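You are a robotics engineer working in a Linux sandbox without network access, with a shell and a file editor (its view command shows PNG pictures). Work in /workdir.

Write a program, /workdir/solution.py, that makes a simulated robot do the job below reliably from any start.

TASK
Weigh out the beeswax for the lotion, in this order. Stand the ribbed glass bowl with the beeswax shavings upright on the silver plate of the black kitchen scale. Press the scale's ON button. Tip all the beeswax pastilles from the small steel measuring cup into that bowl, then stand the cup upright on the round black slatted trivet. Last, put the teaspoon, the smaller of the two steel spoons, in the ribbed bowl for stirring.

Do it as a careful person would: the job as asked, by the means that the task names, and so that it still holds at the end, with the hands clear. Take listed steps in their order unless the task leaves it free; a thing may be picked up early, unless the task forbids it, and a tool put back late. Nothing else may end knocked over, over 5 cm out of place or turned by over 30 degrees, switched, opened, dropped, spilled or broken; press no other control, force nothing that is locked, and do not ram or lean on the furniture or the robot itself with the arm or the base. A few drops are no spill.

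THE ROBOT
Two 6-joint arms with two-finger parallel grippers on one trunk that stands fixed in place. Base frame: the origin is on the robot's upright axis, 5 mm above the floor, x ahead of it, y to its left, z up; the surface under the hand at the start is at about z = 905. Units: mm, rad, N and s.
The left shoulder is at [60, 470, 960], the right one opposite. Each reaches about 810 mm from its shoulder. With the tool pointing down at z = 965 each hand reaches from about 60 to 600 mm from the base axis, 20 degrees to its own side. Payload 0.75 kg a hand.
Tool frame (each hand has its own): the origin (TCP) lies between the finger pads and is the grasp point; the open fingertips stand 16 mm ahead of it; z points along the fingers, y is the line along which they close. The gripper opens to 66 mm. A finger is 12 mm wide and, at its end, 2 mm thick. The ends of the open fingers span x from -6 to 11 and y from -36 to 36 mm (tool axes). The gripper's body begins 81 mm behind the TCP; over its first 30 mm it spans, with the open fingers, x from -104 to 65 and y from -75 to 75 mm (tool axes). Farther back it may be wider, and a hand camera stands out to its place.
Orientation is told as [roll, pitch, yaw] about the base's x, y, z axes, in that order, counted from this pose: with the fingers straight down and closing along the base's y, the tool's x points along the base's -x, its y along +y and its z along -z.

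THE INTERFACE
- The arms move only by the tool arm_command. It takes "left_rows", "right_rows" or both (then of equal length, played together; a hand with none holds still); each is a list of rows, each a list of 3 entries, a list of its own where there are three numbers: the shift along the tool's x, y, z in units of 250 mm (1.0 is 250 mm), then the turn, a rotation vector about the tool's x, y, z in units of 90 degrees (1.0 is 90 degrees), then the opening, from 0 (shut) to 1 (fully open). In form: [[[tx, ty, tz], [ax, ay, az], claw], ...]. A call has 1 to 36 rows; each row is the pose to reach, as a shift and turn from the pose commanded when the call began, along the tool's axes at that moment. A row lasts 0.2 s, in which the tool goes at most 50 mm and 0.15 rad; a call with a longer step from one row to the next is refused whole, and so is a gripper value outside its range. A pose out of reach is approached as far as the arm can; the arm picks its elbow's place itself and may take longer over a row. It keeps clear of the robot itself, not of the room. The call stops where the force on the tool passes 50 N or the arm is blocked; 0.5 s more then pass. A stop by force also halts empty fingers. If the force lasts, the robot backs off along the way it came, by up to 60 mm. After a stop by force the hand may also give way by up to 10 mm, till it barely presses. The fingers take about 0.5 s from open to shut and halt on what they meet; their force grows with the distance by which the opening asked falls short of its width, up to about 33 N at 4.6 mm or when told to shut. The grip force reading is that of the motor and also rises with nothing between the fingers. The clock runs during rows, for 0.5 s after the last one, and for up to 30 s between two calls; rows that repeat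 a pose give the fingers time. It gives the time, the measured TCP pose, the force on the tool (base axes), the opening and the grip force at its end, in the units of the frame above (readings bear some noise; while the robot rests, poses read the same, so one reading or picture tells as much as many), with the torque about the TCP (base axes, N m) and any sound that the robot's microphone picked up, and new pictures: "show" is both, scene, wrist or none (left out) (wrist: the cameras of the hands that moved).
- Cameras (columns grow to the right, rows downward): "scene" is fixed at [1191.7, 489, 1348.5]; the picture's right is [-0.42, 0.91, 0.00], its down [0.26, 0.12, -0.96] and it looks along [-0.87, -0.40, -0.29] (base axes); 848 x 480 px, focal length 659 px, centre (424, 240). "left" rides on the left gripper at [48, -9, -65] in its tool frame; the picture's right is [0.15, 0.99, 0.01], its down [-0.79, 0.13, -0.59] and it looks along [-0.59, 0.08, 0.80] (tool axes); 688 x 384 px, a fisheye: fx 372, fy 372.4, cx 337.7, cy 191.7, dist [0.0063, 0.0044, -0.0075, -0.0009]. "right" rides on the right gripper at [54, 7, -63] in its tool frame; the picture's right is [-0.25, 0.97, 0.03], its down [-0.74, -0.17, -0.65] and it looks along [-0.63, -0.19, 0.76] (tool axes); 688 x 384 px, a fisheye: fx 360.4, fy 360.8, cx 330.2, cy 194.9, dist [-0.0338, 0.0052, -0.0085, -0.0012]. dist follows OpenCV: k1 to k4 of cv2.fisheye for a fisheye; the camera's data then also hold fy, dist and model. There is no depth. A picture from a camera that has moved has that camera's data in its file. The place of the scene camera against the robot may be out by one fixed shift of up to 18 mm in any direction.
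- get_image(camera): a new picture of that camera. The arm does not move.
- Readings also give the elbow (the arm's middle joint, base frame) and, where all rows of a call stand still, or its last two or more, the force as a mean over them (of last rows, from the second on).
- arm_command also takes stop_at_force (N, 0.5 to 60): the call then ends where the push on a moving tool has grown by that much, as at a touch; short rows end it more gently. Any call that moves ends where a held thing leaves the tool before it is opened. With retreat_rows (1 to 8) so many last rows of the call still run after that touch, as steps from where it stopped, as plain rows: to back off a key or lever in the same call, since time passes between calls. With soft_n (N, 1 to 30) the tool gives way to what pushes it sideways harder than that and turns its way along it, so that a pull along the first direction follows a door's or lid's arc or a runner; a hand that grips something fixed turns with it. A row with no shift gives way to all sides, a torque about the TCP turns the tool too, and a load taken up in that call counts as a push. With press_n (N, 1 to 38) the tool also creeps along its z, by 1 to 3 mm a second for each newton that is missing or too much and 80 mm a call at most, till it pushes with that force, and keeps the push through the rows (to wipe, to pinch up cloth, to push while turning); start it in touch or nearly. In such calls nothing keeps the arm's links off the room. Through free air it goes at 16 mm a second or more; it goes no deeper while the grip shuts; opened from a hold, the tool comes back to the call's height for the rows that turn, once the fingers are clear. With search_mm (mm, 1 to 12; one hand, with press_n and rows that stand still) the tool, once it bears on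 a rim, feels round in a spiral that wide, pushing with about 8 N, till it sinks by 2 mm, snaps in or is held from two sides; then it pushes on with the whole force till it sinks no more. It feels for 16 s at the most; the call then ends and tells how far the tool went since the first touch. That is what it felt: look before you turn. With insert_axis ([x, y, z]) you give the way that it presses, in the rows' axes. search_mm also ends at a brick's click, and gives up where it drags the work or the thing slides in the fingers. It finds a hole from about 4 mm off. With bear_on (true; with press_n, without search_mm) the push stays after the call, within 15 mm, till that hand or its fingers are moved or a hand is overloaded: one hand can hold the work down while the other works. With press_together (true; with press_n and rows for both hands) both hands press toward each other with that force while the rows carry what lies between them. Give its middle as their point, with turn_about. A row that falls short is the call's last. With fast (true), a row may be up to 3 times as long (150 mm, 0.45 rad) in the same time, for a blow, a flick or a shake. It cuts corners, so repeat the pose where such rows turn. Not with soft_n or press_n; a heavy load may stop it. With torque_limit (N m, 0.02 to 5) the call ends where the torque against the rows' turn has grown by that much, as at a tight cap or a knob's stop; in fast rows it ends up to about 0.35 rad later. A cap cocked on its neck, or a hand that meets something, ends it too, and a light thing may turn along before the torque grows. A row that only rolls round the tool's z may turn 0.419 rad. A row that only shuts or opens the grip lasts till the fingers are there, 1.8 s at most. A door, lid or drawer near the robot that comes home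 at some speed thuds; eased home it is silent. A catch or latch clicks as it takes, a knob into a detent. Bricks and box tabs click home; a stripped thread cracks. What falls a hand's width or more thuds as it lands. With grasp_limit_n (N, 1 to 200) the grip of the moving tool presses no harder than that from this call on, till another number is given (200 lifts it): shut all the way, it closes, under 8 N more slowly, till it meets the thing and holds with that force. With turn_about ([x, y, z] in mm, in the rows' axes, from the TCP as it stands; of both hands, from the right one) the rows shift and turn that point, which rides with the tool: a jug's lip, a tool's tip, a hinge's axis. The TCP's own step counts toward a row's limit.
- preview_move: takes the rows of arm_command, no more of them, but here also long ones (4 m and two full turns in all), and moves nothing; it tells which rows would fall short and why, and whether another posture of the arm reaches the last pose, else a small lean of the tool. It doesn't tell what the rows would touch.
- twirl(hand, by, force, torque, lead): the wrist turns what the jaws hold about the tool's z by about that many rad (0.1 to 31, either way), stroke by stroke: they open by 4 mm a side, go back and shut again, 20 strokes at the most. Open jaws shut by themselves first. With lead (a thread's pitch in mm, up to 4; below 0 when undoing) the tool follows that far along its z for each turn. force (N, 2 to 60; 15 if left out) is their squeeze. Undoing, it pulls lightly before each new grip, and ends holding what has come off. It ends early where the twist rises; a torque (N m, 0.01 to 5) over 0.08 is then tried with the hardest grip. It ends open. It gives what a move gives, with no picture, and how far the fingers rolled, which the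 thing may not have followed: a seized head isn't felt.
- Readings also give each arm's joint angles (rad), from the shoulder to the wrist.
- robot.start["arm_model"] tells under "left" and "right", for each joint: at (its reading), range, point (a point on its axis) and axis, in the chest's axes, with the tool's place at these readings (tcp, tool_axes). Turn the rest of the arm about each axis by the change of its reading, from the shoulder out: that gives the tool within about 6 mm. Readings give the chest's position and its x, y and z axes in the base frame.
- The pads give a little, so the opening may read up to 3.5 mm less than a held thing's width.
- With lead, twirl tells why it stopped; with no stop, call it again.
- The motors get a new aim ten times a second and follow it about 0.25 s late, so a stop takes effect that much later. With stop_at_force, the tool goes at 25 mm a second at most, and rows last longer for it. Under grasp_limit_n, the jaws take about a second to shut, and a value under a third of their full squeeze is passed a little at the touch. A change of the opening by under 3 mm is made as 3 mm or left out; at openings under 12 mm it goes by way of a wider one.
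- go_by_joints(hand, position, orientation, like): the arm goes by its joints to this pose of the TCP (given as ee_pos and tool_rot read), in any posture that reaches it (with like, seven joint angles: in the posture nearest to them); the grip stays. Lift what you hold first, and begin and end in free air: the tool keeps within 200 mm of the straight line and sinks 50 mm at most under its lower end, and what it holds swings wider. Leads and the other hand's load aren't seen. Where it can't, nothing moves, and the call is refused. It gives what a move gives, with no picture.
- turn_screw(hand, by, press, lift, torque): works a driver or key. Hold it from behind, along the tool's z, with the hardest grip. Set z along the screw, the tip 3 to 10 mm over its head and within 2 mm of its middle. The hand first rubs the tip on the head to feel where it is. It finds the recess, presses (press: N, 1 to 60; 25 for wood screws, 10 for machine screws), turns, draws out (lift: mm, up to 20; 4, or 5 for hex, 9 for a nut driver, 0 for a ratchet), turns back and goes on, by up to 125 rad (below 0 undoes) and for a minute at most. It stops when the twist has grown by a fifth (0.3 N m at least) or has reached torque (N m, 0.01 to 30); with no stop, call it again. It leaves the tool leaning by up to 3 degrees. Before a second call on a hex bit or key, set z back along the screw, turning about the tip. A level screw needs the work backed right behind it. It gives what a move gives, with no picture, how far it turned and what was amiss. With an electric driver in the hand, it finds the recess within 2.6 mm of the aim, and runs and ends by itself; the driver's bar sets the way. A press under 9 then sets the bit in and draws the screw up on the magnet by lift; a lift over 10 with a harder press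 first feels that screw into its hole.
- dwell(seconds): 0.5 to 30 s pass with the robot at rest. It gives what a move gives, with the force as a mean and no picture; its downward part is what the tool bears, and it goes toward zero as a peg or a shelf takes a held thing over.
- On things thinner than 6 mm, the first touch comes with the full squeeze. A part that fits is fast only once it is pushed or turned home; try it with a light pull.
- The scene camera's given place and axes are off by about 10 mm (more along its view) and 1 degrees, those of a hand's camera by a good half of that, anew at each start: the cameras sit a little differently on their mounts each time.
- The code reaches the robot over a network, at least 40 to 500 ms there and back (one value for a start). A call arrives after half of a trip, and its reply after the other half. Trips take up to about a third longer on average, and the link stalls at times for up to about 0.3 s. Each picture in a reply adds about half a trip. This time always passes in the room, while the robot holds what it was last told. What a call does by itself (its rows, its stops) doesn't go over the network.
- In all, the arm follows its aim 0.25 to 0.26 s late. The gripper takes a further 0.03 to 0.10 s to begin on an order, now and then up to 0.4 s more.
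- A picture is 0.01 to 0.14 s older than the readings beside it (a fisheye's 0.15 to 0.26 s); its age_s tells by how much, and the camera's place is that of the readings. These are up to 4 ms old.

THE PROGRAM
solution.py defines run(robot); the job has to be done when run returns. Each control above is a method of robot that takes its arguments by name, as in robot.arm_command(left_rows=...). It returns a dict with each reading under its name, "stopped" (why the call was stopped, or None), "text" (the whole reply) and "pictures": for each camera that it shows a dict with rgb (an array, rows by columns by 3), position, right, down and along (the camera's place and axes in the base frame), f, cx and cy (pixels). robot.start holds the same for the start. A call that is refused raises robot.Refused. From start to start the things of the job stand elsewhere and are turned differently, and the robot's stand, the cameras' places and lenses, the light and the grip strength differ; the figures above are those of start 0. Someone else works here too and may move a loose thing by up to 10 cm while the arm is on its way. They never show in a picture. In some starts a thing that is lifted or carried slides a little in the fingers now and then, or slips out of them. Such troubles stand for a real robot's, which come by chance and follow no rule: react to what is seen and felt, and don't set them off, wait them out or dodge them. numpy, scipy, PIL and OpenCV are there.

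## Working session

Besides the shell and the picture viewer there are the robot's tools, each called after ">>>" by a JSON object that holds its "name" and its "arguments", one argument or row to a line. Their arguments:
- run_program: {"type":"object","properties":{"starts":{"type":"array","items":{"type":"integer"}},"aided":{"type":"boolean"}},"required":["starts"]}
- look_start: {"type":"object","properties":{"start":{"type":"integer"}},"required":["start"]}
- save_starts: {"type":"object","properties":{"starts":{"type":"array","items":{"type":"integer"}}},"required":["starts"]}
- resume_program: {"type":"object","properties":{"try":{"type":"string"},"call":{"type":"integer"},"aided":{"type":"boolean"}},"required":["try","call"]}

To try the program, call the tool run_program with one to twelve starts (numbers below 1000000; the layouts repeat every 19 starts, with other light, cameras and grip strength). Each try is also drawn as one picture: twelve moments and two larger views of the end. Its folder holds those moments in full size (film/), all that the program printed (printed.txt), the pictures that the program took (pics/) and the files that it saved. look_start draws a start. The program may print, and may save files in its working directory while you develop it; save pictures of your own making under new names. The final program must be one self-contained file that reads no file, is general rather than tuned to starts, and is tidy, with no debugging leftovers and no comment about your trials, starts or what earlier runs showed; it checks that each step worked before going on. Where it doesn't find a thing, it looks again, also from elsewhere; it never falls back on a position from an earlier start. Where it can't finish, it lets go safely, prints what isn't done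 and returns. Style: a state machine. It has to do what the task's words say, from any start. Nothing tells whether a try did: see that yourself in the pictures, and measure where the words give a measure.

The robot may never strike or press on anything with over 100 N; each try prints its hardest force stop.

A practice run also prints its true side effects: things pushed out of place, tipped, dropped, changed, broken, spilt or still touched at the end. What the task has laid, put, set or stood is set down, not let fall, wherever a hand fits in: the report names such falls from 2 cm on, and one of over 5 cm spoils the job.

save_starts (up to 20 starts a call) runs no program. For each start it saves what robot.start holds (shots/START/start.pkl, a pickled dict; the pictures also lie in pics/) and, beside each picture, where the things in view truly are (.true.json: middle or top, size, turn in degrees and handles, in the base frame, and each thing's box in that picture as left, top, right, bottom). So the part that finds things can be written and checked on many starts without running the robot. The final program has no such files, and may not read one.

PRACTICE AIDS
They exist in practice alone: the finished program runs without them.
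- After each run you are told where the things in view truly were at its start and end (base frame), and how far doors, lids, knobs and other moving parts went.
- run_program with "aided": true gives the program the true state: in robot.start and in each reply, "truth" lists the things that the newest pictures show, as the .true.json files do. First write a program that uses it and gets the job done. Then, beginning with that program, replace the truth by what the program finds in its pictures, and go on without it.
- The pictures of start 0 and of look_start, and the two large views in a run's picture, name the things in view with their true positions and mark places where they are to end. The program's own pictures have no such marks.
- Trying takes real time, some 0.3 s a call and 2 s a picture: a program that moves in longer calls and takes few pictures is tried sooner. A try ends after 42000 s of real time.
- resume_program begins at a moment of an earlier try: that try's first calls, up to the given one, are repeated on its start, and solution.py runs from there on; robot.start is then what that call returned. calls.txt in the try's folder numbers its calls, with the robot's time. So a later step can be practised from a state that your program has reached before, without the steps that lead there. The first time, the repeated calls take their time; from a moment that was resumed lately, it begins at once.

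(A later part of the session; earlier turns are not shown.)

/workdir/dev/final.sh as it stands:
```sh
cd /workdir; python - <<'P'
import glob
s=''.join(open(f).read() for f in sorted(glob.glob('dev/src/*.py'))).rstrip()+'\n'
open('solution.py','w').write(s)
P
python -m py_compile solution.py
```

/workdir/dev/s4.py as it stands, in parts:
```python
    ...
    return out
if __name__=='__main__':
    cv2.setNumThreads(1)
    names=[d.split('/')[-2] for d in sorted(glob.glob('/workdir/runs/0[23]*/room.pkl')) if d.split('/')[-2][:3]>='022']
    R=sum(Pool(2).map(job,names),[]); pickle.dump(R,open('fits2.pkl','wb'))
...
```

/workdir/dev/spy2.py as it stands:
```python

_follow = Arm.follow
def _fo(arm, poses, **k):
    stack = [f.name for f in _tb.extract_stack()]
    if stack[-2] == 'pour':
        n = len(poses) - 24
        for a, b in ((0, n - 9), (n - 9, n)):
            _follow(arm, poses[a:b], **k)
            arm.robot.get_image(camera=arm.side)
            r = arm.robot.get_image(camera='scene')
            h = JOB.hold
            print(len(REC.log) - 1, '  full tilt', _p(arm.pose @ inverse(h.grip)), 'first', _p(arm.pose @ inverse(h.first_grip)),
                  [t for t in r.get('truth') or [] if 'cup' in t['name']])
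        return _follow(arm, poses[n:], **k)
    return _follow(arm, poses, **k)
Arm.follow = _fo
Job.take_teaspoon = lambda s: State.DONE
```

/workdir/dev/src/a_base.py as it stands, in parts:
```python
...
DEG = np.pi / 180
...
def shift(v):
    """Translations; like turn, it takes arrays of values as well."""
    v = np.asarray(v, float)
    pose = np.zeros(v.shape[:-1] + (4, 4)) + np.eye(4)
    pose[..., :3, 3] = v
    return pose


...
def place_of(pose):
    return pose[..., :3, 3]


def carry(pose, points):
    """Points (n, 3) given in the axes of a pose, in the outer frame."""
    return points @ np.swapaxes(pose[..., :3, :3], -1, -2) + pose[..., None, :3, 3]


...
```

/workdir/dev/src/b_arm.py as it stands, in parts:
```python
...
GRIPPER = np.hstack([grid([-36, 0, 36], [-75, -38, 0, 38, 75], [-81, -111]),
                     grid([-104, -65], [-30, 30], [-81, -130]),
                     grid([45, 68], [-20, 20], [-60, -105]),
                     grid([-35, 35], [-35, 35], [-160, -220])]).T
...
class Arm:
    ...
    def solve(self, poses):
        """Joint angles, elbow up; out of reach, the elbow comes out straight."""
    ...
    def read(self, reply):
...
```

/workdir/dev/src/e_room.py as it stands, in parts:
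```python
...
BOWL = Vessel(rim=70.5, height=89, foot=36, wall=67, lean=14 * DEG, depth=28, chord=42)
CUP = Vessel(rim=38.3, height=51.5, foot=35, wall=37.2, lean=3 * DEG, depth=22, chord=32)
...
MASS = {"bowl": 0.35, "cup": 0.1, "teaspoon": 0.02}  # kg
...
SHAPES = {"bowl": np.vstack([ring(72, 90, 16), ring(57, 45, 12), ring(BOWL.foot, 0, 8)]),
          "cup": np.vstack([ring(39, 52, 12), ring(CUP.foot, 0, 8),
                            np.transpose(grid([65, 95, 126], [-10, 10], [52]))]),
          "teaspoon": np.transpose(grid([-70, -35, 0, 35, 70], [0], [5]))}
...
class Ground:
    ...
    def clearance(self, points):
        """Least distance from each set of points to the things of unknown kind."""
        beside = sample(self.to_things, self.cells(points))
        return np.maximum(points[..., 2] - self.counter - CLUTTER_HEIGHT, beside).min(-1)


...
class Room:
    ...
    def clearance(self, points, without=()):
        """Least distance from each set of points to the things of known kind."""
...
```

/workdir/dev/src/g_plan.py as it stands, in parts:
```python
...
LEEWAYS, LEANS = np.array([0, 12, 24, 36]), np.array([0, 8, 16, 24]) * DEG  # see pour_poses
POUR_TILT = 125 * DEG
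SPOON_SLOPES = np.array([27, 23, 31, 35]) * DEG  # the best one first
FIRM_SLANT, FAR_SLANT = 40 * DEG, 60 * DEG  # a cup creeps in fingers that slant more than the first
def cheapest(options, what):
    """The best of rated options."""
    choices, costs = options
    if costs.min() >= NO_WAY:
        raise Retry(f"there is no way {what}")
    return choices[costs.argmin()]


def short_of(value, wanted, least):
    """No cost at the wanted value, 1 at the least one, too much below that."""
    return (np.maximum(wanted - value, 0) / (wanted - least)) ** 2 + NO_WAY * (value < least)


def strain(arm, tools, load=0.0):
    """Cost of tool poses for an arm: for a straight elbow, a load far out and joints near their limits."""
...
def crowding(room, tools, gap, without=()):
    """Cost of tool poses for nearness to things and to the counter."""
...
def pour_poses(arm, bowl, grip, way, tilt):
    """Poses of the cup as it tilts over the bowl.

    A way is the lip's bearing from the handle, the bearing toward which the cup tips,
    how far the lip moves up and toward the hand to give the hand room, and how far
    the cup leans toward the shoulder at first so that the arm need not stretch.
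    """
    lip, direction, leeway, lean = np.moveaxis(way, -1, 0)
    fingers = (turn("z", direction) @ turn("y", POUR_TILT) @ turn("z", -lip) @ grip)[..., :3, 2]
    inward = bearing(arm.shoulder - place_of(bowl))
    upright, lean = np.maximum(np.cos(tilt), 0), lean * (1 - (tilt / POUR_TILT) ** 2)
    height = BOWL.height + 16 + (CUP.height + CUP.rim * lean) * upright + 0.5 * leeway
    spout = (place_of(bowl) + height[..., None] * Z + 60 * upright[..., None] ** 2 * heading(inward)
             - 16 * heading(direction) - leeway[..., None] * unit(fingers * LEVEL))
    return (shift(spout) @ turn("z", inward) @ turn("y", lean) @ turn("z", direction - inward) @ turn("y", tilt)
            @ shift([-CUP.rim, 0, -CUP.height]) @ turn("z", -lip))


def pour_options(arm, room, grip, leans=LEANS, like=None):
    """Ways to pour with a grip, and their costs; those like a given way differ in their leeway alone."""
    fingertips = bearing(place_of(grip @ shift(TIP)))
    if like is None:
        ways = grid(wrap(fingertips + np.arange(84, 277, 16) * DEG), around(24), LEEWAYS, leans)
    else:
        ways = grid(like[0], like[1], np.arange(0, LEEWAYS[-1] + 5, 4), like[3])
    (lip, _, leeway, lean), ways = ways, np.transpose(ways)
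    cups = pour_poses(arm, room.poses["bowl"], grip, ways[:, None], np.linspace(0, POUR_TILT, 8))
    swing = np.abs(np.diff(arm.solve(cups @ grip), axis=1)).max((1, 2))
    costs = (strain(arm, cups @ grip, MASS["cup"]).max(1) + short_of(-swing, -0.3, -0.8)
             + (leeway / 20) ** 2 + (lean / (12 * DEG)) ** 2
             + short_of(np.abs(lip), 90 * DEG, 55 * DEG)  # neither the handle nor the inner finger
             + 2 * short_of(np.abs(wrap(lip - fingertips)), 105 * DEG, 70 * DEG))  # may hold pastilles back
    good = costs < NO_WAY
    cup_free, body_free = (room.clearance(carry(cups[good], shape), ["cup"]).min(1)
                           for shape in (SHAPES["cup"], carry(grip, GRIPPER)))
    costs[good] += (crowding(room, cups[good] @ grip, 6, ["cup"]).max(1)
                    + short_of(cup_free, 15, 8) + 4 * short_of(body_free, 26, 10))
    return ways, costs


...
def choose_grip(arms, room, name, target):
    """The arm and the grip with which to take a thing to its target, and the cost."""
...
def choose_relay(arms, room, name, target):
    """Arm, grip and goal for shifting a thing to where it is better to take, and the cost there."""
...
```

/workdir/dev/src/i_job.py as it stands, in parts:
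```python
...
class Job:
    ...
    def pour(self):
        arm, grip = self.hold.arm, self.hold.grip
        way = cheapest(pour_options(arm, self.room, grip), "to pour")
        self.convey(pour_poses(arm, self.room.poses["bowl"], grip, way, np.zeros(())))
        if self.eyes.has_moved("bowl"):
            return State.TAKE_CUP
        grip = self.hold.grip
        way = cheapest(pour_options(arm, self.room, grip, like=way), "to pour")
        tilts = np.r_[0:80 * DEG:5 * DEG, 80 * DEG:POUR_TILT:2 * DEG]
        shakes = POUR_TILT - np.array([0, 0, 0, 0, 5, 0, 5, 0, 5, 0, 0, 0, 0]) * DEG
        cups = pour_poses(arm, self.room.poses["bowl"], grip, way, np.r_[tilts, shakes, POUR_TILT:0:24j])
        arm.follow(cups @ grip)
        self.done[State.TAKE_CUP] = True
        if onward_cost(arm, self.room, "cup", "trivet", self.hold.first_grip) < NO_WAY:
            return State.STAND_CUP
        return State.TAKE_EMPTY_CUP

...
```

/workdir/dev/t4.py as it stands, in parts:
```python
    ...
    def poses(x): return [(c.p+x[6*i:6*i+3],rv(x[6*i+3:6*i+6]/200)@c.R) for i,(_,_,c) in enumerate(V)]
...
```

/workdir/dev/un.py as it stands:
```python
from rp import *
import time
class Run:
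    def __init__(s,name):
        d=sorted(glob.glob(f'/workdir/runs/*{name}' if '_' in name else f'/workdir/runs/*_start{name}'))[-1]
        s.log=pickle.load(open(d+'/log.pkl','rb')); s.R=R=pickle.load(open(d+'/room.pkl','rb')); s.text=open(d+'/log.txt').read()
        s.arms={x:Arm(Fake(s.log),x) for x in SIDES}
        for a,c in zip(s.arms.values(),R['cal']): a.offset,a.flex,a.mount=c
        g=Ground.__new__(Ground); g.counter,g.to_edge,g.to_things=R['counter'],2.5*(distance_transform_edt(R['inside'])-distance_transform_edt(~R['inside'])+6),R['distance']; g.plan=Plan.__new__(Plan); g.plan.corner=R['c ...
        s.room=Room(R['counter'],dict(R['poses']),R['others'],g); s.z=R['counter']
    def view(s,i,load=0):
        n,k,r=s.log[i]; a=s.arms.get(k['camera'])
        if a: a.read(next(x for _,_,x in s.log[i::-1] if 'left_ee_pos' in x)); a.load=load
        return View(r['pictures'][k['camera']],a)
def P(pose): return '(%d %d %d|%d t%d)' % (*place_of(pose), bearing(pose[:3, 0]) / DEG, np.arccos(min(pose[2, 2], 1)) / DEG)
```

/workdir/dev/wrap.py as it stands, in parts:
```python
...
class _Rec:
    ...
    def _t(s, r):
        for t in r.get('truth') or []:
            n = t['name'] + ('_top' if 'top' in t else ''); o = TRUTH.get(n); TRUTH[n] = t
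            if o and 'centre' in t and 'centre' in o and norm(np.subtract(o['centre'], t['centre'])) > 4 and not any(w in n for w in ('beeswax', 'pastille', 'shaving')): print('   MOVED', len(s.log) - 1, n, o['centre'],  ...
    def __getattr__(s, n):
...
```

View /workdir/view/m.png

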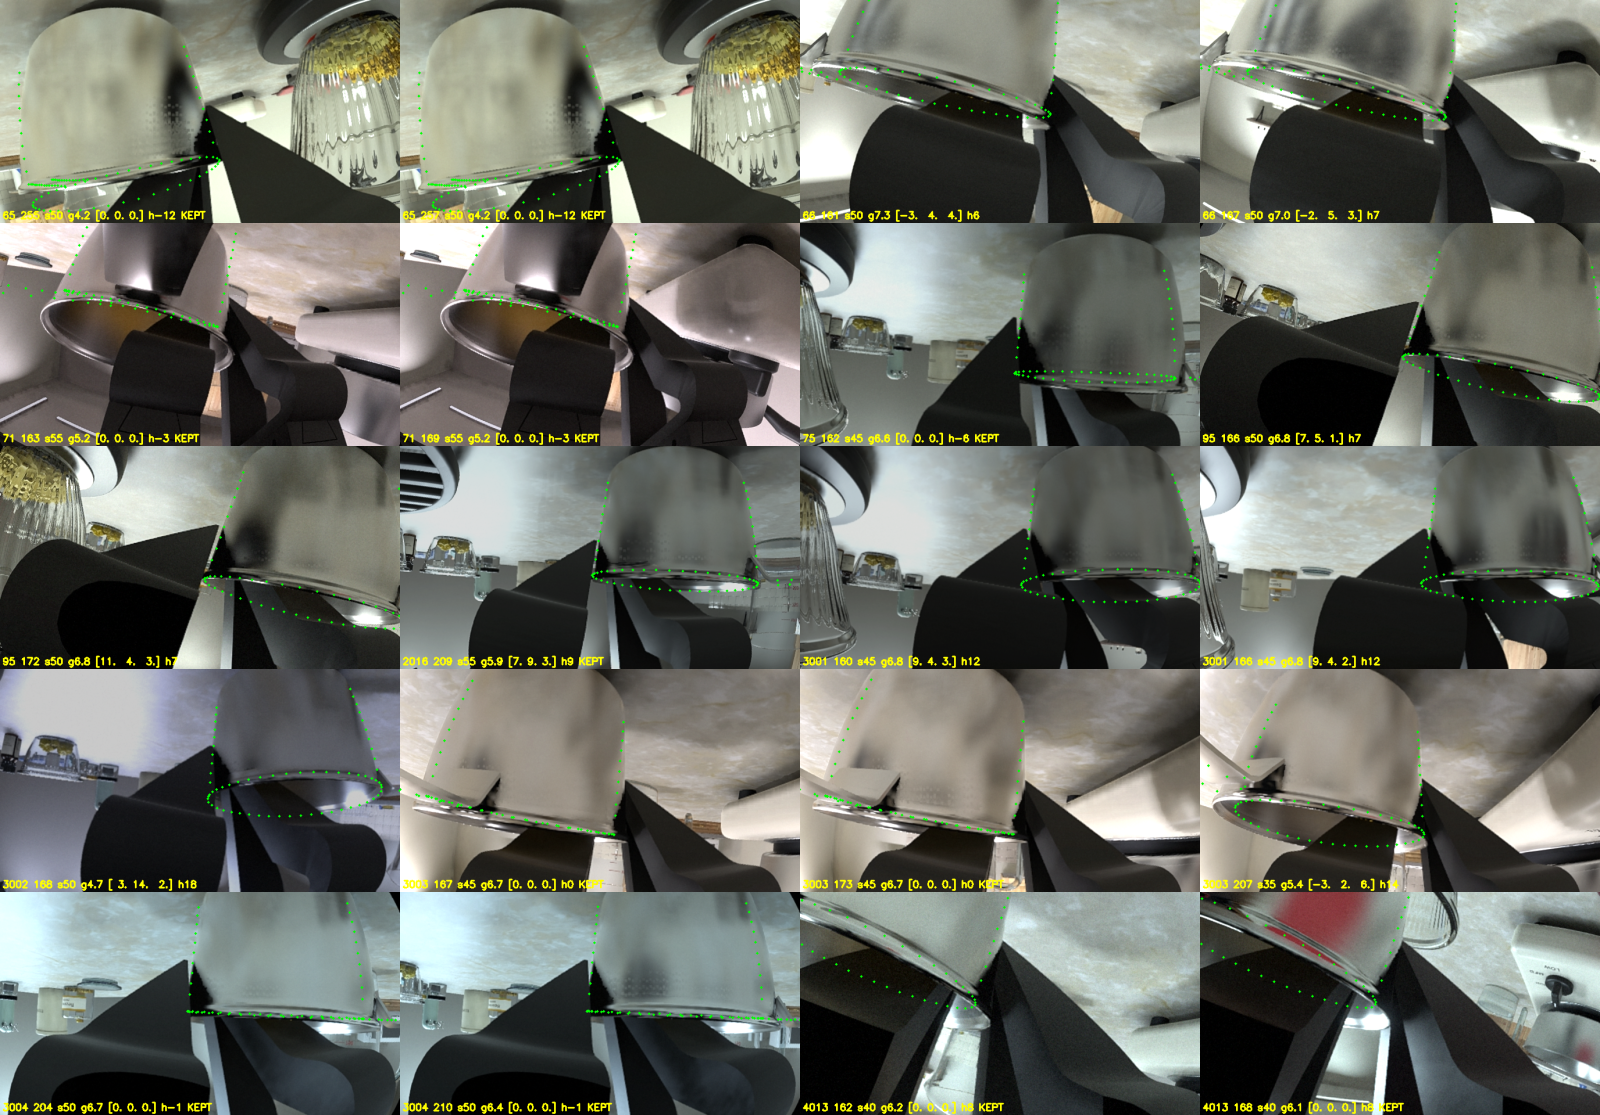

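```bash
cd /workdir/dev && python - <<'EOF'
def sub(f,a,b):
    s=open('src/'+f).read(); assert s.count(a)==1,(f,a,s.count(a)); open('src/'+f,'w').write(s.replace(a,b))
sub('g_plan.py','POUR_TILT = 125 * DEG\n','POUR_TILT = 125 * DEG  # at the least\n')
sub('g_plan.py','''    the cup leans toward the shoulder at first so that the arm need not stretch.
''','''    the cup leans toward the shoulder at first so that the arm need not stretch.
    Past the pouring tilt the lip rises, to keep the hand off the bowl.
''')
sub('g_plan.py','''    upright, lean = np.maximum(np.cos(tilt), 0), lean * (1 - (tilt / POUR_TILT) ** 2)
    height = BOWL.height + 16 + (CUP.height + CUP.rim * lean) * upright + 0.5 * leeway
''','''    upright, past = np.maximum(np.cos(tilt), 0), np.maximum(tilt - POUR_TILT, 0)
    lean = lean * np.maximum(1 - (tilt / POUR_TILT) ** 2, 0)
    height = BOWL.height + 16 + (CUP.height + CUP.rim * lean) * upright + 0.5 * leeway + 70 * past
''')
sub('g_plan.py','''def pour_options(arm''','''def pour_crowding(room, cups, grip):
    """Cost of series of the cup's poses for nearness of the cup and the hand to things."""
    cup_free, body_free = (room.clearance(carry(cups, shape), ["cup"]).min(1)
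                           for shape in (SHAPES["cup"], carry(grip, GRIPPER)))
    return crowding(room, cups @ grip, 6, ["cup"]).max(1) + short_of(cup_free, 15, 8) + 4 * short_of(body_free, 26, 10)


def pour_options(arm''')
sub('g_plan.py','''    cup_free, body_free = (room.clearance(carry(cups[good], shape), ["cup"]).min(1)
                           for shape in (SHAPES["cup"], carry(grip, GRIPPER)))
    costs[good] += (crowding(room, cups[good] @ grip, 6, ["cup"]).max(1)
                    + short_of(cup_free, 15, 8) + 4 * short_of(body_free, 26, 10))
    return ways, costs
''','''    costs[good] += pour_crowding(room, cups[good], grip)
    return ways, costs


def steepest_tilt(arm, room, grip, way):
    """How far there is room to tilt the cup for the last pastilles."""
    tilts = POUR_TILT + np.arange(0, 17, 2) * DEG
    cups = pour_poses(arm, room.poses["bowl"], grip, way, tilts)
    swing = np.r_[0, np.abs(np.diff(arm.solve(cups @ grip), axis=0)).max(1)]
    costs = (strain(arm, cups @ grip, MASS["cup"]) + short_of(-swing, -0.05, -0.2)
             + pour_crowding(room, cups[:, None], grip))
    return tilts[np.argmin(np.maximum.accumulate(costs) - tilts / (8 * DEG))]
''')
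sub('i_job.py','''        tilts = np.r_[0:80 * DEG:5 * DEG, 80 * DEG:POUR_TILT:2 * DEG]
        shakes = POUR_TILT - np.array([0, 0, 0, 0, 5, 0, 5, 0, 5, 0, 0, 0, 0]) * DEG
        cups = pour_poses(arm, self.room.poses["bowl"], grip, way, np.r_[tilts, shakes, POUR_TILT:0:24j])
''','''        steepest = steepest_tilt(arm, self.room, grip, way)
        tilts = np.r_[0:80 * DEG:5 * DEG, 80 * DEG:steepest:2 * DEG]
        shakes = steepest - np.array([0, 0, 0, 0, 5, 0, 5, 0, 5, 0, 0, 0, 0]) * DEG
        cups = pour_poses(arm, self.room.poses["bowl"], grip, way, np.r_[tilts, shakes, steepest:0:26j])
''')
EOF
cat > s5.py <<'EOF'
from un import *
from multiprocessing import Pool
def job(n):
    try:
        r=Run(n); room=r.room; arms=list(r.arms.values())
        room.poses['bowl']=shift(place_of(room.poses['scale']))
        arm,grip,c=choose_grip(arms,room,'cup','bowl')
        if c>=6:
            m,h,spot,c2=choose_relay(arms,room,'cup','bowl')
            if c2+1.5<=c: room.poses['cup']=spot; arm,grip,c=choose_grip(arms,room,'cup','bowl')
        way=cheapest(pour_options(arm,room,grip),''); way=cheapest(pour_options(arm,room,grip,like=way),'')
        t=steepest_tilt(arm,room,grip,way); cups=pour_poses(arm,room.poses['bowl'],grip,way,np.array([POUR_TILT,t])); G=carry(cups@grip,GRIPPER)
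        return '%s %d body %s low %s'%(n[9:],round(t/DEG),room.clearance(G,['cup']).astype(int),(G[...,2].min(1)-room.counter).astype(int))
    except Exception as e: return n+' '+repr(e)[:50]
if __name__=='__main__':
    names=[d.split('/')[-2] for d in sorted(glob.glob('/workdir/runs/0[23]*/room.pkl')) if '023'<=d.split('/')[-2][:3]<='024' or d.split('/')[-2][:3]>='030']
    print(*Pool(2).map(job,names),sep='\n')
EOF
OMP_NUM_THREADS=1 timeout 570 python s5.py
```

```text
44 129 body [23 22] low [72 66]
45 125 body [21 21] low [83 83]
46 133 body [22 19] low [79 67]
47 125 body [21 21] low [83 83]
48 137 body [22 20] low [65 50]
49 133 body [23 20] low [72 61]
50 133 body [23 20] low [71 60]
42 139 body [24 19] low [72 55]
51 125 body [21 21] low [60 60]
52 125 body [21 21] low [83 83]
53 125 body [21 21] low [83 83]
54 125 body [21 21] low [83 83]
55 129 body [23 21] low [40 36]
56 125 body [21 21] low [83 83]
2016 127 body [23 23] low [72 69]
2035 125 body [20 20] low [69 69]
2054 133 body [22 21] low [65 55]
3001 125 body [21 21] low [83 83]
3002 125 body [21 21] low [83 83]
3003 125 body [21 21] low [83 83]
3004 133 body [22 21] low [65 54]
2016 127 body [20 19] low [70 67]
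4013 139 body [24 19] low [72 55]
```

```bash
cd /workdir/dev && sed -i 's/ + 70 \* past/ + 110 * past/' src/g_plan.py && OMP_NUM_THREADS=1 timeout 570 python s5.py | tr '\n' ';'
```

```text
44 133 body [23 20] low [72 66];45 125 body [21 21] low [83 83];46 133 body [22 19] low [79 73];47 125 body [21 21] low [83 83];48 133 body [22 21] low [65 60];49 133 body [23 20] low [72 66];50 133 body [23 20] low [71 66];42 133 body [24 22] low [72 69];51 125 body [21 21] low [60 60];52 125 body [21 21] low [83 83];53 125 body [21 21] low [83 83];54 125 body [21 21] low [83 83];55 129 body [23 21] low [40 39];56 125 body [21 21] low [83 83];2016 129 body [23 22] low [72 69];2035 127 body [20 19] low [69 68];2054 133 body [22 21] low [65 60];3001 125 body [21 21] low [83 83];3002 125 body [21 21] low [83 83];3003 125 body [21 21] low [83 83];3004 133 body [22 21] low [65 60];2016 127 body [20 19] low [70 68];4013 133 body [24 22] low [72 69];
```

```bash
cd /workdir/dev && sed -i 's/ + 110 \* past/ + 80 * past/' src/g_plan.py && cat > s6.py <<'EOF'
from un import *
for n in ('023_start45','024_start51','030_start2016'):
    r=Run(n); room=r.room; arms=list(r.arms.values())
    room.poses['bowl']=shift(place_of(room.poses['scale']))
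    arm,grip,c=choose_grip(arms,room,'cup','bowl')
    if c>=6:
        m,h,spot,c2=choose_relay(arms,room,'cup','bowl')
        if c2+1.5<=c: room.poses['cup']=spot; arm,grip,c=choose_grip(arms,room,'cup','bowl')
    way=cheapest(pour_options(arm,room,grip),''); way=cheapest(pour_options(arm,room,grip,like=way),'')
    cups=pour_poses(arm,room.poses['bowl'],grip,way,POUR_TILT+np.arange(0,17,4)*DEG); G=carry(cups@grip,GRIPPER)
    print(n,way,strain(arm,cups@grip,.1),pour_crowding(room,cups[:,None],grip),room.clearance(G,['cup']),room.ground.clearance(G)); print(arm.solve(cups@grip)[[0,-1]])
EOF
OMP_NUM_THREADS=1 python s6.py
```

```text
023_start45 [ 1.19  0.52 24.    0.  ] [0.31 0.39 0.47 0.56 0.66] [   0.39    0.98    2.09    4.21 4007.65] [21.38 18.77 15.81 12.52  8.91] [52.93 49.81 51.4  53.88 57.12]
[[-0.4   0.67  1.23 -1.8   1.73 -0.31]
 [-0.41  0.71  1.28 -2.03  1.78 -0.41]]
024_start51 [-1.19  3.93 28.    0.  ] [0.32 0.4  0.51 0.63 0.78] [   0.39    1.09    2.53    5.42 4010.2 ] [21.99 18.81 15.23 11.26  6.93] [184.95 185.95 185.53 184.06 182.27]
[[-1.23  0.66  1.31  1.8   1.88  0.5 ]
 [-1.21  0.71  1.36  2.06  1.96  0.55]]
030_start2016 [-1.81  1.05 16.    0.  ] [0.07 0.11 0.18 0.27 0.39] [0.22 0.49 1.53 3.13 6.77] [23.96 22.39 20.45 16.01 11.29] [21.68 20.68 16.08 15.32 13.68]
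[[ 0.11  0.44  1.52 -1.51  1.89 -0.64]
 [ 0.11  0.5   1.56 -1.74  1.99 -0.71]]
```

```bash
cd /workdir/dev && python - <<'EOF'
def sub(f,a,b):
    s=open('src/'+f).read(); assert s.count(a)==1,(f,a,s.count(a)); open('src/'+f,'w').write(s.replace(a,b))
sub('g_plan.py',' + 80 * past',' + 60 * past')
sub('g_plan.py','''    lean = lean * np.maximum(1 - (tilt / POUR_TILT) ** 2, 0)
''','''    lean = lean * np.maximum(1 - (tilt / POUR_TILT) ** 2, 0)
    leeway = np.minimum(leeway + 45 * past, MOST_LEEWAY)
''')
sub('g_plan.py','Past the pouring tilt the lip rises, to keep the hand off the bowl.','Past the pouring tilt the lip gives way further, to keep the hand off the bowl.')
sub('g_plan.py','POUR_TILT = 125','MOST_LEEWAY = 40\nPOUR_TILT = 125')
sub('g_plan.py','np.arange(0, LEEWAYS[-1] + 5, 4)','np.arange(0, MOST_LEEWAY + 1, 4)')
EOF
OMP_NUM_THREADS=1 timeout 570 python s5.py | tr '\n' ';'
```

```text
44 131 body [23 25] low [72 65];45 141 body [21 21] low [83 61];46 141 body [22 28] low [79 60];47 139 body [21 21] low [83 65];48 141 body [22 29] low [65 49];49 141 body [23 27] low [72 55];50 141 body [23 24] low [71 54];42 141 body [24 30] low [72 56];51 137 body [21 20] low [60 50];52 139 body [21 21] low [83 65];53 139 body [21 21] low [83 65];54 141 body [21 21] low [83 61];55 133 body [23 24] low [40 35];56 141 body [21 21] low [83 61];2016 129 body [23 25] low [72 67];2035 129 body [20 21] low [69 65];2054 131 body [22 26] low [65 58];3001 141 body [21 21] low [83 61];3002 141 body [21 21] low [83 61];3003 141 body [21 21] low [83 61];3004 131 body [22 26] low [65 58];2016 129 body [20 21] low [70 65];4013 141 body [24 30] low [72 56];
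```

```bash
cd /workdir && sed -i "s/('beeswax', 'pastille', 'shaving')/('beeswax', 'pastille', 'shaving', 'lump', 'measuring cup')/" dev/wrap.py && cat dev/src/*.py dev/spy.py dev/spy2.py dev/wrap.py > solution.py; python -m py_compile solution.py
```

```text
(no output)
```

>>> {"name": "run_program", "arguments": {
  "starts": [4013,3003,52,43],
  "aided": true
}}

```text
start 4013: the program ran to its end; ended at 471 s after 207 calls; force stops 0; side effects: none; picture: runs/034_start4013/film.png
truly, at the start (base frame, mm): ribbed glass bowl middle [523.0, -1.0, 965.0], turned -86.0 degrees; scale plate top [401.0, 370.0, 939.0], turned -70.0 degrees; scale power button middle [315.0, 389.0, 939.0], slid to -0.0 (shut 0.0, open 2.0); measuring cup middle [670.0, 235.0, 946.0], turned -172.0 degrees; trivet top [433.0, 161.0, 938.0], turned 150.0 degrees; teaspoon middle [375.0, 21.0, 927.0], turned -159.0 degrees; kitchen scale middle [380.0, 363.0, 930.0], turned -70.0 degrees; spoon middle [435.0, -487.0, 929.0], turned 101.0 degrees; scale tare button middle [348.0, 301.0, 939.0], slid to -0.0 (shut 0.0, open 2.0); pot holder middle [401.0, 601.0, 926.0], turned -72.0 degrees; timer dial middle [550.0, -523.0, 968.0], turned to 0.0 degrees (shut 0.0, open 355.0); hot plate dial middle [587.0, 493.0, 987.0], turned to 0.0 degrees (shut 0.0, open 165.0); kitchen timer middle [550.0, -523.0, 937.0], turned -101.0 degrees; lavender bottle cap middle [444.0, -182.0, 981.0], turned -93.0 degrees; tea tree bottle cap middle [487.0, -203.0, 981.0], turned -83.0 degrees; lavender oil bottle middle [444.0, -182.0, 952.0], turned -93.0 degrees
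truly, at the end (base frame, mm): ribbed glass bowl middle [401.0, 372.0, 984.0], turned -70.0 degrees; scale plate top [401.0, 370.0, 939.0], turned -70.0 degrees; scale power button middle [315.0, 389.0, 939.0], slid to -0.0 (shut 0.0, open 2.0); measuring cup middle [417.0, 206.0, 964.0], turned 109.0 degrees; trivet top [433.0, 161.0, 938.0], turned 150.0 degrees; teaspoon middle [375.0, 21.0, 927.0], turned -159.0 degrees; kitchen scale middle [380.0, 363.0, 930.0], turned -70.0 degrees; spoon middle [435.0, -487.0, 929.0], turned 101.0 degrees; scale tare button middle [348.0, 301.0, 939.0], slid to -0.0 (shut 0.0, open 2.0); pot holder middle [401.0, 601.0, 926.0], turned -72.0 degrees; timer dial middle [550.0, -523.0, 968.0], turned to 0.0 degrees (shut 0.0, open 355.0); hot plate dial middle [587.0, 493.0, 987.0], turned to 0.0 degrees (shut 0.0, open 165.0); kitchen timer middle [550.0, -523.0, 937.0], turned -101.0 degrees; lavender bottle cap middle [444.0, -182.0, 981.0], turned -93.0 degrees; tea tree bottle cap middle [487.0, -203.0, 981.0], turned -83.0 degrees; lavender oil bottle middle [444.0, -182.0, 952.0], turned -93.0 degrees
truly, parts that move: scale power button slides from 0 (shut) to 2 (open) mm: -0 at the start, -0 to 1.5 on the way, -0 at the end; scale tare button slides from 0 (shut) to 2 (open) mm: -0 at the start, -0 to -0 on the way, -0 at the end; timer dial turns from 0 (shut) to 355 (open) degrees: 0 at the start, 0 to 0 on the way, 0 at the end; hot plate dial turns from 0 (shut) to 165 (open) degrees: 0 at the start, 0 to 0 on the way, 0 at the end
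The job is done.
cpu 101

start 3003: the program ran to its end; ended at 538 s after 244 calls; force stops 0; side effects: none; picture: runs/034_start3003/film.png
truly, at the start (base frame, mm): ribbed glass bowl middle [503.0, -168.0, 961.0], turned -87.0 degrees; scale plate top [449.0, 4.0, 936.0], turned -96.0 degrees; scale power button middle [381.0, 58.0, 935.0], slid to -0.0 (shut 0.0, open 2.0); measuring cup middle [615.0, 91.0, 942.0], turned -174.0 degrees; trivet top [359.0, 238.0, 934.0], turned 6.0 degrees; teaspoon middle [340.0, -131.0, 923.0], turned -168.0 degrees; tea tree bottle cap middle [432.0, -398.0, 977.0], turned -112.0 degrees; pot holder middle [378.0, 514.0, 922.0], turned -89.0 degrees; tea tree oil bottle middle [432.0, -398.0, 948.0], turned -112.0 degrees; lavender bottle cap middle [448.0, -334.0, 977.0], turned -68.0 degrees; spoon middle [406.0, -652.0, 925.0], turned 57.0 degrees; coconut oil bowl middle [400.0, -256.0, 950.0], turned -87.0 degrees; trivet middle [359.0, 238.0, 925.0], turned 6.0 degrees; coconut oil lump middle [389.0, -244.0, 929.0]; shea butter bowl middle [542.0, -314.0, 950.0], turned -77.0 degrees; hot plate dial middle [579.0, 324.0, 983.0], turned to 0.0 degrees (shut 0.0, open 165.0)
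truly, at the end (base frame, mm): ribbed glass bowl middle [449.0, 7.0, 980.0], turned -52.0 degrees; scale plate top [449.0, 4.0, 936.0], turned -96.0 degrees; scale power button middle [381.0, 58.0, 935.0], slid to -0.0 (shut 0.0, open 2.0); measuring cup middle [345.0, 274.0, 960.0], turned 112.0 degrees; trivet top [360.0, 237.0, 934.0], turned 6.0 degrees; teaspoon middle [340.0, -131.0, 923.0], turned -168.0 degrees; tea tree bottle cap middle [432.0, -398.0, 977.0], turned -112.0 degrees; pot holder middle [378.0, 514.0, 922.0], turned -89.0 degrees; tea tree oil bottle middle [432.0, -398.0, 948.0], turned -112.0 degrees; lavender bottle cap middle [448.0, -334.0, 977.0], turned -68.0 degrees; lavender oil bottle middle [448.0, -334.0, 948.0], turned -68.0 degrees; spoon middle [406.0, -652.0, 925.0], turned 57.0 degrees; coconut oil bowl middle [400.0, -256.0, 950.0], turned -87.0 degrees; coconut oil lump middle [423.0, -265.0, 929.0]; trivet middle [360.0, 237.0, 925.0], turned 6.0 degrees; coconut oil lump middle [389.0, -244.0, 929.0]
truly, parts that move: scale power button slides from 0 (shut) to 2 (open) mm: -0 at the start, -0 to 1.1 on the way, -0 at the end; hot plate dial turns from 0 (shut) to 165 (open) degrees: 0 at the start, 0 to 0 on the way, 0 at the end; timer dial turns from 0 (shut) to 355 (open) degrees: 0 at the start, 0 to 0 on the way, 0 at the end; scale tare button slides from 0 (shut) to 2 (open) mm: -0 at the start, -0 to -0 on the way, -0 at the end; top island chest drawer slides from 0 (shut) to 475 (open) mm: 0 at the start, 0 to 0 on the way, 0 at the end
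The job is done.
cpu 119

start 52: the program ran to its end; ended at 562 s after 244 calls; force stops 0; side effects: none; picture: runs/034_start52/film.png
truly, at the start (base frame, mm): ribbed glass bowl middle [512.0, -173.0, 965.0], turned -94.0 degrees; scale plate top [469.0, 24.0, 939.0], turned -84.0 degrees; scale power button middle [391.0, 63.0, 939.0], slid to -0.0 (shut 0.0, open 2.0); measuring cup middle [639.0, 78.0, 946.0], turned 179.0 degrees; trivet top [434.0, 243.0, 938.0], turned 78.0 degrees; teaspoon middle [367.0, -134.0, 927.0], turned 10.0 degrees; tea tree bottle cap middle [413.0, -392.0, 980.0], turned -145.0 degrees; lavender bottle cap middle [409.0, -340.0, 980.0], turned -102.0 degrees; lavender oil bottle middle [409.0, -340.0, 951.0], turned -102.0 degrees; spoon middle [351.0, -640.0, 928.0], turned 65.0 degrees; pot holder middle [473.0, 513.0, 926.0], turned -76.0 degrees; coconut oil bowl middle [399.0, -247.0, 954.0], turned -94.0 degrees; timer dial middle [460.0, -693.0, 967.0], turned to 0.0 degrees (shut 0.0, open 355.0); coconut oil lump middle [421.0, -258.0, 932.0]; coconut oil lump middle [390.0, -234.0, 932.0]; shea butter bowl middle [532.0, -322.0, 954.0], turned -84.0 degrees
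truly, at the end (base frame, mm): ribbed glass bowl middle [468.0, 30.0, 984.0], turned -61.0 degrees; scale plate top [469.0, 24.0, 939.0], turned -84.0 degrees; scale power button middle [391.0, 63.0, 939.0], slid to -0.0 (shut 0.0, open 2.0); measuring cup middle [435.0, 280.0, 964.0], turned 86.0 degrees; trivet top [434.0, 243.0, 938.0], turned 78.0 degrees; teaspoon middle [367.0, -134.0, 927.0], turned 10.0 degrees; tea tree bottle cap middle [413.0, -392.0, 980.0], turned -145.0 degrees; lavender bottle cap middle [409.0, -340.0, 980.0], turned -102.0 degrees; tea tree oil bottle middle [413.0, -392.0, 951.0], turned -145.0 degrees; lavender oil bottle middle [409.0, -340.0, 951.0], turned -102.0 degrees; spoon middle [351.0, -640.0, 928.0], turned 65.0 degrees; pot holder middle [473.0, 513.0, 926.0], turned -76.0 degrees; coconut oil bowl middle [399.0, -247.0, 954.0], turned -94.0 degrees; coconut oil lump middle [409.0, -273.0, 931.0]; coconut oil lump middle [421.0, -258.0, 932.0]; timer dial middle [460.0, -693.0, 967.0], turned to 0.0 degrees (shut 0.0, open 355.0)
truly, parts that move: scale power button slides from 0 (shut) to 2 (open) mm: -0 at the start, -0 to 0.9 on the way, -0 at the end; timer dial turns from 0 (shut) to 355 (open) degrees: 0 at the start, 0 to 0 on the way, 0 at the end; hot plate dial turns from 0 (shut) to 165 (open) degrees: 0 at the start, 0 to 0 on the way, 0 at the end; scale tare button slides from 0 (shut) to 2 (open) mm: -0 at the start, -0 to -0 on the way, -0 at the end; top island chest drawer slides from 0 (shut) to 475 (open) mm: 0 at the start, 0 to 0 on the way, 0 at the end
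The job is done.
cpu 122

start 43: the program ran to its end; ended at 525 s after 235 calls; force stops 0; side effects: none; picture: runs/034_start43/film.png
truly, at the start (base frame, mm): ribbed glass bowl middle [527.0, -332.0, 955.0], turned -89.0 degrees; scale plate top [479.0, -152.0, 930.0], turned -90.0 degrees; scale power button middle [405.0, -105.0, 930.0], slid to -0.0 (shut 0.0, open 2.0); measuring cup middle [699.0, -247.0, 936.0], turned -121.0 degrees; trivet top [411.0, 83.0, 928.0], turned 154.0 degrees; teaspoon middle [383.0, -311.0, 917.0], turned 14.0 degrees; tea tree bottle cap middle [447.0, -542.0, 971.0], turned -61.0 degrees; lavender bottle cap middle [465.0, -496.0, 971.0], turned -71.0 degrees; coconut oil bowl middle [421.0, -416.0, 945.0], turned -89.0 degrees; coconut oil lump middle [405.0, -436.0, 921.0]; coconut oil lump middle [410.0, -404.0, 923.0]; coconut oil lump middle [433.0, -442.0, 922.0]; tea tree oil bottle middle [447.0, -542.0, 942.0], turned -61.0 degrees; lavender oil bottle middle [465.0, -496.0, 942.0], turned -71.0 degrees; coconut oil lump middle [443.0, -426.0, 923.0]; pot holder middle [440.0, 366.0, 916.0], turned -87.0 degrees
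truly, at the end (base frame, mm): ribbed glass bowl middle [480.0, -154.0, 975.0], turned -83.0 degrees; scale plate top [479.0, -152.0, 930.0], turned -90.0 degrees; scale power button middle [405.0, -105.0, 930.0], slid to -0.0 (shut 0.0, open 2.0); measuring cup middle [411.0, 41.0, 954.0], turned -91.0 degrees; trivet top [411.0, 83.0, 928.0], turned 154.0 degrees; teaspoon middle [383.0, -311.0, 917.0], turned 14.0 degrees; tea tree bottle cap middle [447.0, -542.0, 971.0], turned -61.0 degrees; lavender bottle cap middle [465.0, -496.0, 971.0], turned -71.0 degrees; coconut oil bowl middle [421.0, -416.0, 945.0], turned -89.0 degrees; coconut oil lump middle [405.0, -436.0, 921.0]; coconut oil lump middle [410.0, -404.0, 923.0]; coconut oil lump middle [433.0, -442.0, 922.0]; tea tree oil bottle middle [447.0, -542.0, 942.0], turned -61.0 degrees; lavender oil bottle middle [465.0, -496.0, 942.0], turned -71.0 degrees; coconut oil lump middle [443.0, -426.0, 923.0]; pot holder middle [440.0, 366.0, 916.0], turned -87.0 degrees
truly, parts that move: scale power button slides from 0 (shut) to 2 (open) mm: -0 at the start, -0 to 1.5 on the way, -0 at the end; hot plate dial turns from 0 (shut) to 165 (open) degrees: 0 at the start, 0 to 0 on the way, 0 at the end; timer dial turns from 0 (shut) to 355 (open) degrees: 0 at the start, 0 to 0 on the way, 0 at the end; scale tare button slides from 0 (shut) to 2 (open) mm: -0 at the start, -0 to -0 on the way, -0 at the end; top island chest drawer slides from 0 (shut) to 475 (open) mm: 0 at the start, 0 to 0 on the way, 0 at the end
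The job is done.
cpu 130
```

```bash
cd /workdir && sh dev/final.sh; for f in runs/034*/log.txt; do echo == $f; sed -n '/SWITCH_ON -> TAKE_CUP/,$p' $f | grep -E "grasp|held|full tilt|empty|NEAR|release|STOP|MOVED|: |heard" | sed -E "s/\[\{'name.*'tilt': ([0-9]+).*/TRUE \1/" | cut -c1-110 | head -24; done
```

```text
== runs/034_start3003/log.txt
149   grasp cup left slant 45 cost 2.0 clutter 49
165   held cup gap 7.0 (649 94 928|-175 t0) turned [0. 0. 0.] KEPT
171   held cup gap 7.0 (596 149 926|-174 t0) turned [0. 0. 0.] KEPT
181   release cup seen (600 148 916|-174 t0) first (600 148 916|-174 t0)
190   grasp cup left slant 35 cost 0.2 clutter 25
206   held cup gap 5.4 (586 156 934|177 t1) turned [ 1.  2. -6.] 
212   held cup gap 5.4 (425 70 1061|88 t8) turned [  1.   3. -11.] 
217   full tilt (430 17 1134|139 t135) first (435 17 1135|133 t137) TRUE 136
220   full tilt (439 16 1120|137 t130) first (444 16 1121|132 t132) TRUE 130
223   held cup gap 5.4 (428 70 1061|97 t7) turned [ 2.  3. -6.] 
228   held cup gap 5.4 (355 236 943|100 t0) turned [ 0.  3. -9.] 
235   release cup seen (356 234 934|102 t0) first (356 232 932|111 t2)
243   cup_is_empty () True
== runs/034_start4013/log.txt
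151   grasp cup left slant 40 cost 1.9 clutter 71
167   held cup gap 6.2 (711 241 937|-167 t4) turned [4. 4. 6.] 
173   held cup gap 6.1 (355 432 1045|102 t1) turned [3. 2. 0.] 
178   full tilt (398 368 1135|-145 t141) first (396 368 1139|-143 t144) TRUE 140
181   full tilt (402 377 1128|-147 t136) first (400 378 1131|-145 t139) TRUE 135
184   held cup gap 6.0 (354 425 1046|114 t1) turned [3. 3. 7.] 
189   held cup gap 5.9 (428 159 947|113 t1) turned [4. 3. 7.] 
198   release cup seen (430 158 936|113 t0) first (429 165 933|106 t4)
206   cup_is_empty () True
== runs/034_start43/log.txt
139   grasp cup right slant 50 cost 0.8 clutter 91
154   held cup gap 6.5 (708 -217 924|-130 t1) turned [-1.  1. -9.] 
160   held cup gap 6.5 (661 -270 921|-125 t1) turned [-1.  1. -8.] 
169   release cup seen (663 -269 911|-125 t0) first (667 -266 910|-117 t1)
178   grasp cup right slant 35 cost 0.2 clutter 47
196   held cup gap 5.0 (655 -274 933|-131 t2) turned [ 0.  3. -7.] 
202   held cup gap 5.0 (420 -166 1050|152 t7) turned [-0.  2. -8.] 
207   full tilt (482 -171 1130|-99 t141) first (479 -167 1131|-106 t143) TRUE 141
210   full tilt (479 -163 1121|-101 t136) first (476 -159 1121|-108 t138) TRUE 136
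213   held cup gap 5.0 (418 -162 1050|153 t7) turned [ 1.  3. -7.] 
218   held cup gap 5.0 (409 79 940|-100 t3) turned [  0.   4. -10.] 
225   release cup seen (411 82 931|-100 t4) first (414 84 926|-90 t0)
234   cup_is_empty () True
== runs/034_start52/log.txt
146   grasp cup left slant 55 cost 1.9 clutter 40
164   held cup gap 3.0 (692 69 946|-169 t30) turned [12. 29.  9.] 
170   held cup gap 3.0 (622 172 937|-174 t10) turned [15. 32. 12.] 
178   release cup seen (625 172 920|-177 t7) first (602 185 915|171 t27)
188   grasp cup left slant 35 cost 0.2 clutter 28
205   held cup gap 3.2 (616 180 938|-175 t9) turned [4. 9. 1.] 
211   held cup gap 3.0 (444 83 1074|80 t15) turned [ 4. 10. -2.] 
216   full tilt (454 37 1126|144 t129) first (455 39 1133|150 t137) TRUE 130
219   full tilt (462 38 1116|141 t124) first (463 41 1123|148 t133) TRUE 125
222   held cup gap 3.0 (445 80 1075|81 t17) turned [ 2. 11. -4.] 
227   held cup gap 3.0 (429 241 948|80 t1) turned [ 3. 13. -5.] 
235   release cup seen (427 239 938|82 t0) first (429 245 933|87 t12)
243   cup_is_empty () True
```

```bash
cd /workdir && cp solution.py dev/final_v3.py && diff dev/final_v2.py solution.py | grep '^>' | cut -c1-130; awk 'length>120' solution.py | wc -l; grep -nE "open\(|pickle|truth|_spy" solution.py; python -m pyflakes solution.py 2>&1 | head -3
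```

```text
> from functools import cached_property, partial
> def edge_on(view, poses):
>     """Doubt about poses of the cup in which the near and the far rim would claim the same edge."""
>     height = ((view.eye - place_of(poses)) * poses[:, :3, 2]).sum(1) - CUP.height
>     return 0.15 * np.exp(-(height / 4) ** 2)
> 
> 
> def refine(views, look, pose, spread, pivot=np.zeros(3), doubt=None):
>     the pivot, all in the thing's axes. The doubt counts against certain poses.
>         if doubt:
>             scores -= doubt(moved(steps))
> MOST_LEEWAY = 40
> POUR_TILT = 125 * DEG  # at the least
>     Past the pouring tilt the lip gives way further, to keep the hand off the bowl.
>     upright, past = np.maximum(np.cos(tilt), 0), np.maximum(tilt - POUR_TILT, 0)
>     lean = lean * np.maximum(1 - (tilt / POUR_TILT) ** 2, 0)
>     leeway = np.minimum(leeway + 45 * past, MOST_LEEWAY)
>     height = BOWL.height + 16 + (CUP.height + CUP.rim * lean) * upright + 0.5 * leeway + 60 * past
> def pour_crowding(room, cups, grip):
>     """Cost of series of the cup's poses for nearness of the cup and the hand to things."""
>     cup_free, body_free = (room.clearance(carry(cups, shape), ["cup"]).min(1)
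>                            for shape in (SHAPES["cup"], carry(grip, GRIPPER)))
>     return crowding(room, cups @ grip, 6, ["cup"]).max(1) + short_of(cup_free, 15, 8) + 4 * short_of(body_free, 26, 10)
> 
> 
>         ways = grid(like[0], like[1], np.arange(0, MOST_LEEWAY + 1, 4), like[3])
>     costs[good] += pour_crowding(room, cups[good], grip)
> def steepest_tilt(arm, room, grip, way):
>     """How far there is room to tilt the cup for the last pastilles."""
>     tilts = POUR_TILT + np.arange(0, 17, 2) * DEG
>     cups = pour_poses(arm, room.poses["bowl"], grip, way, tilts)
>     swing = np.r_[0, np.abs(np.diff(arm.solve(cups @ grip), axis=0)).max(1)]
>     costs = (strain(arm, cups @ grip, MASS["cup"]) + short_of(-swing, -0.05, -0.2)
>              + pour_crowding(room, cups[:, None], grip))
>     return tilts[np.argmin(np.maximum.accumulate(costs) - tilts / (8 * DEG))]
> 
> 
>         view, best, doubt = self.snap(arm), (SURE, guesses[0]), None
>         if name == "cup":
>             guesses, doubt = (*guesses, crept(guesses[0], 12 * DEG)), partial(edge_on, view)
>                                  place_of(grip @ shift(TIP)), doubt)
>         steepest = steepest_tilt(arm, self.room, grip, way)
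>         tilts = np.r_[0:80 * DEG:5 * DEG, 80 * DEG:steepest:2 * DEG]
>         shakes = steepest - np.array([0, 0, 0, 0, 5, 0, 5, 0, 5, 0, 0, 0, 0]) * DEG
>         cups = pour_poses(arm, self.room.poses["bowl"], grip, way, np.r_[tilts, shakes, steepest:0:26j])
0
python3.13: No module named pyflakes
```

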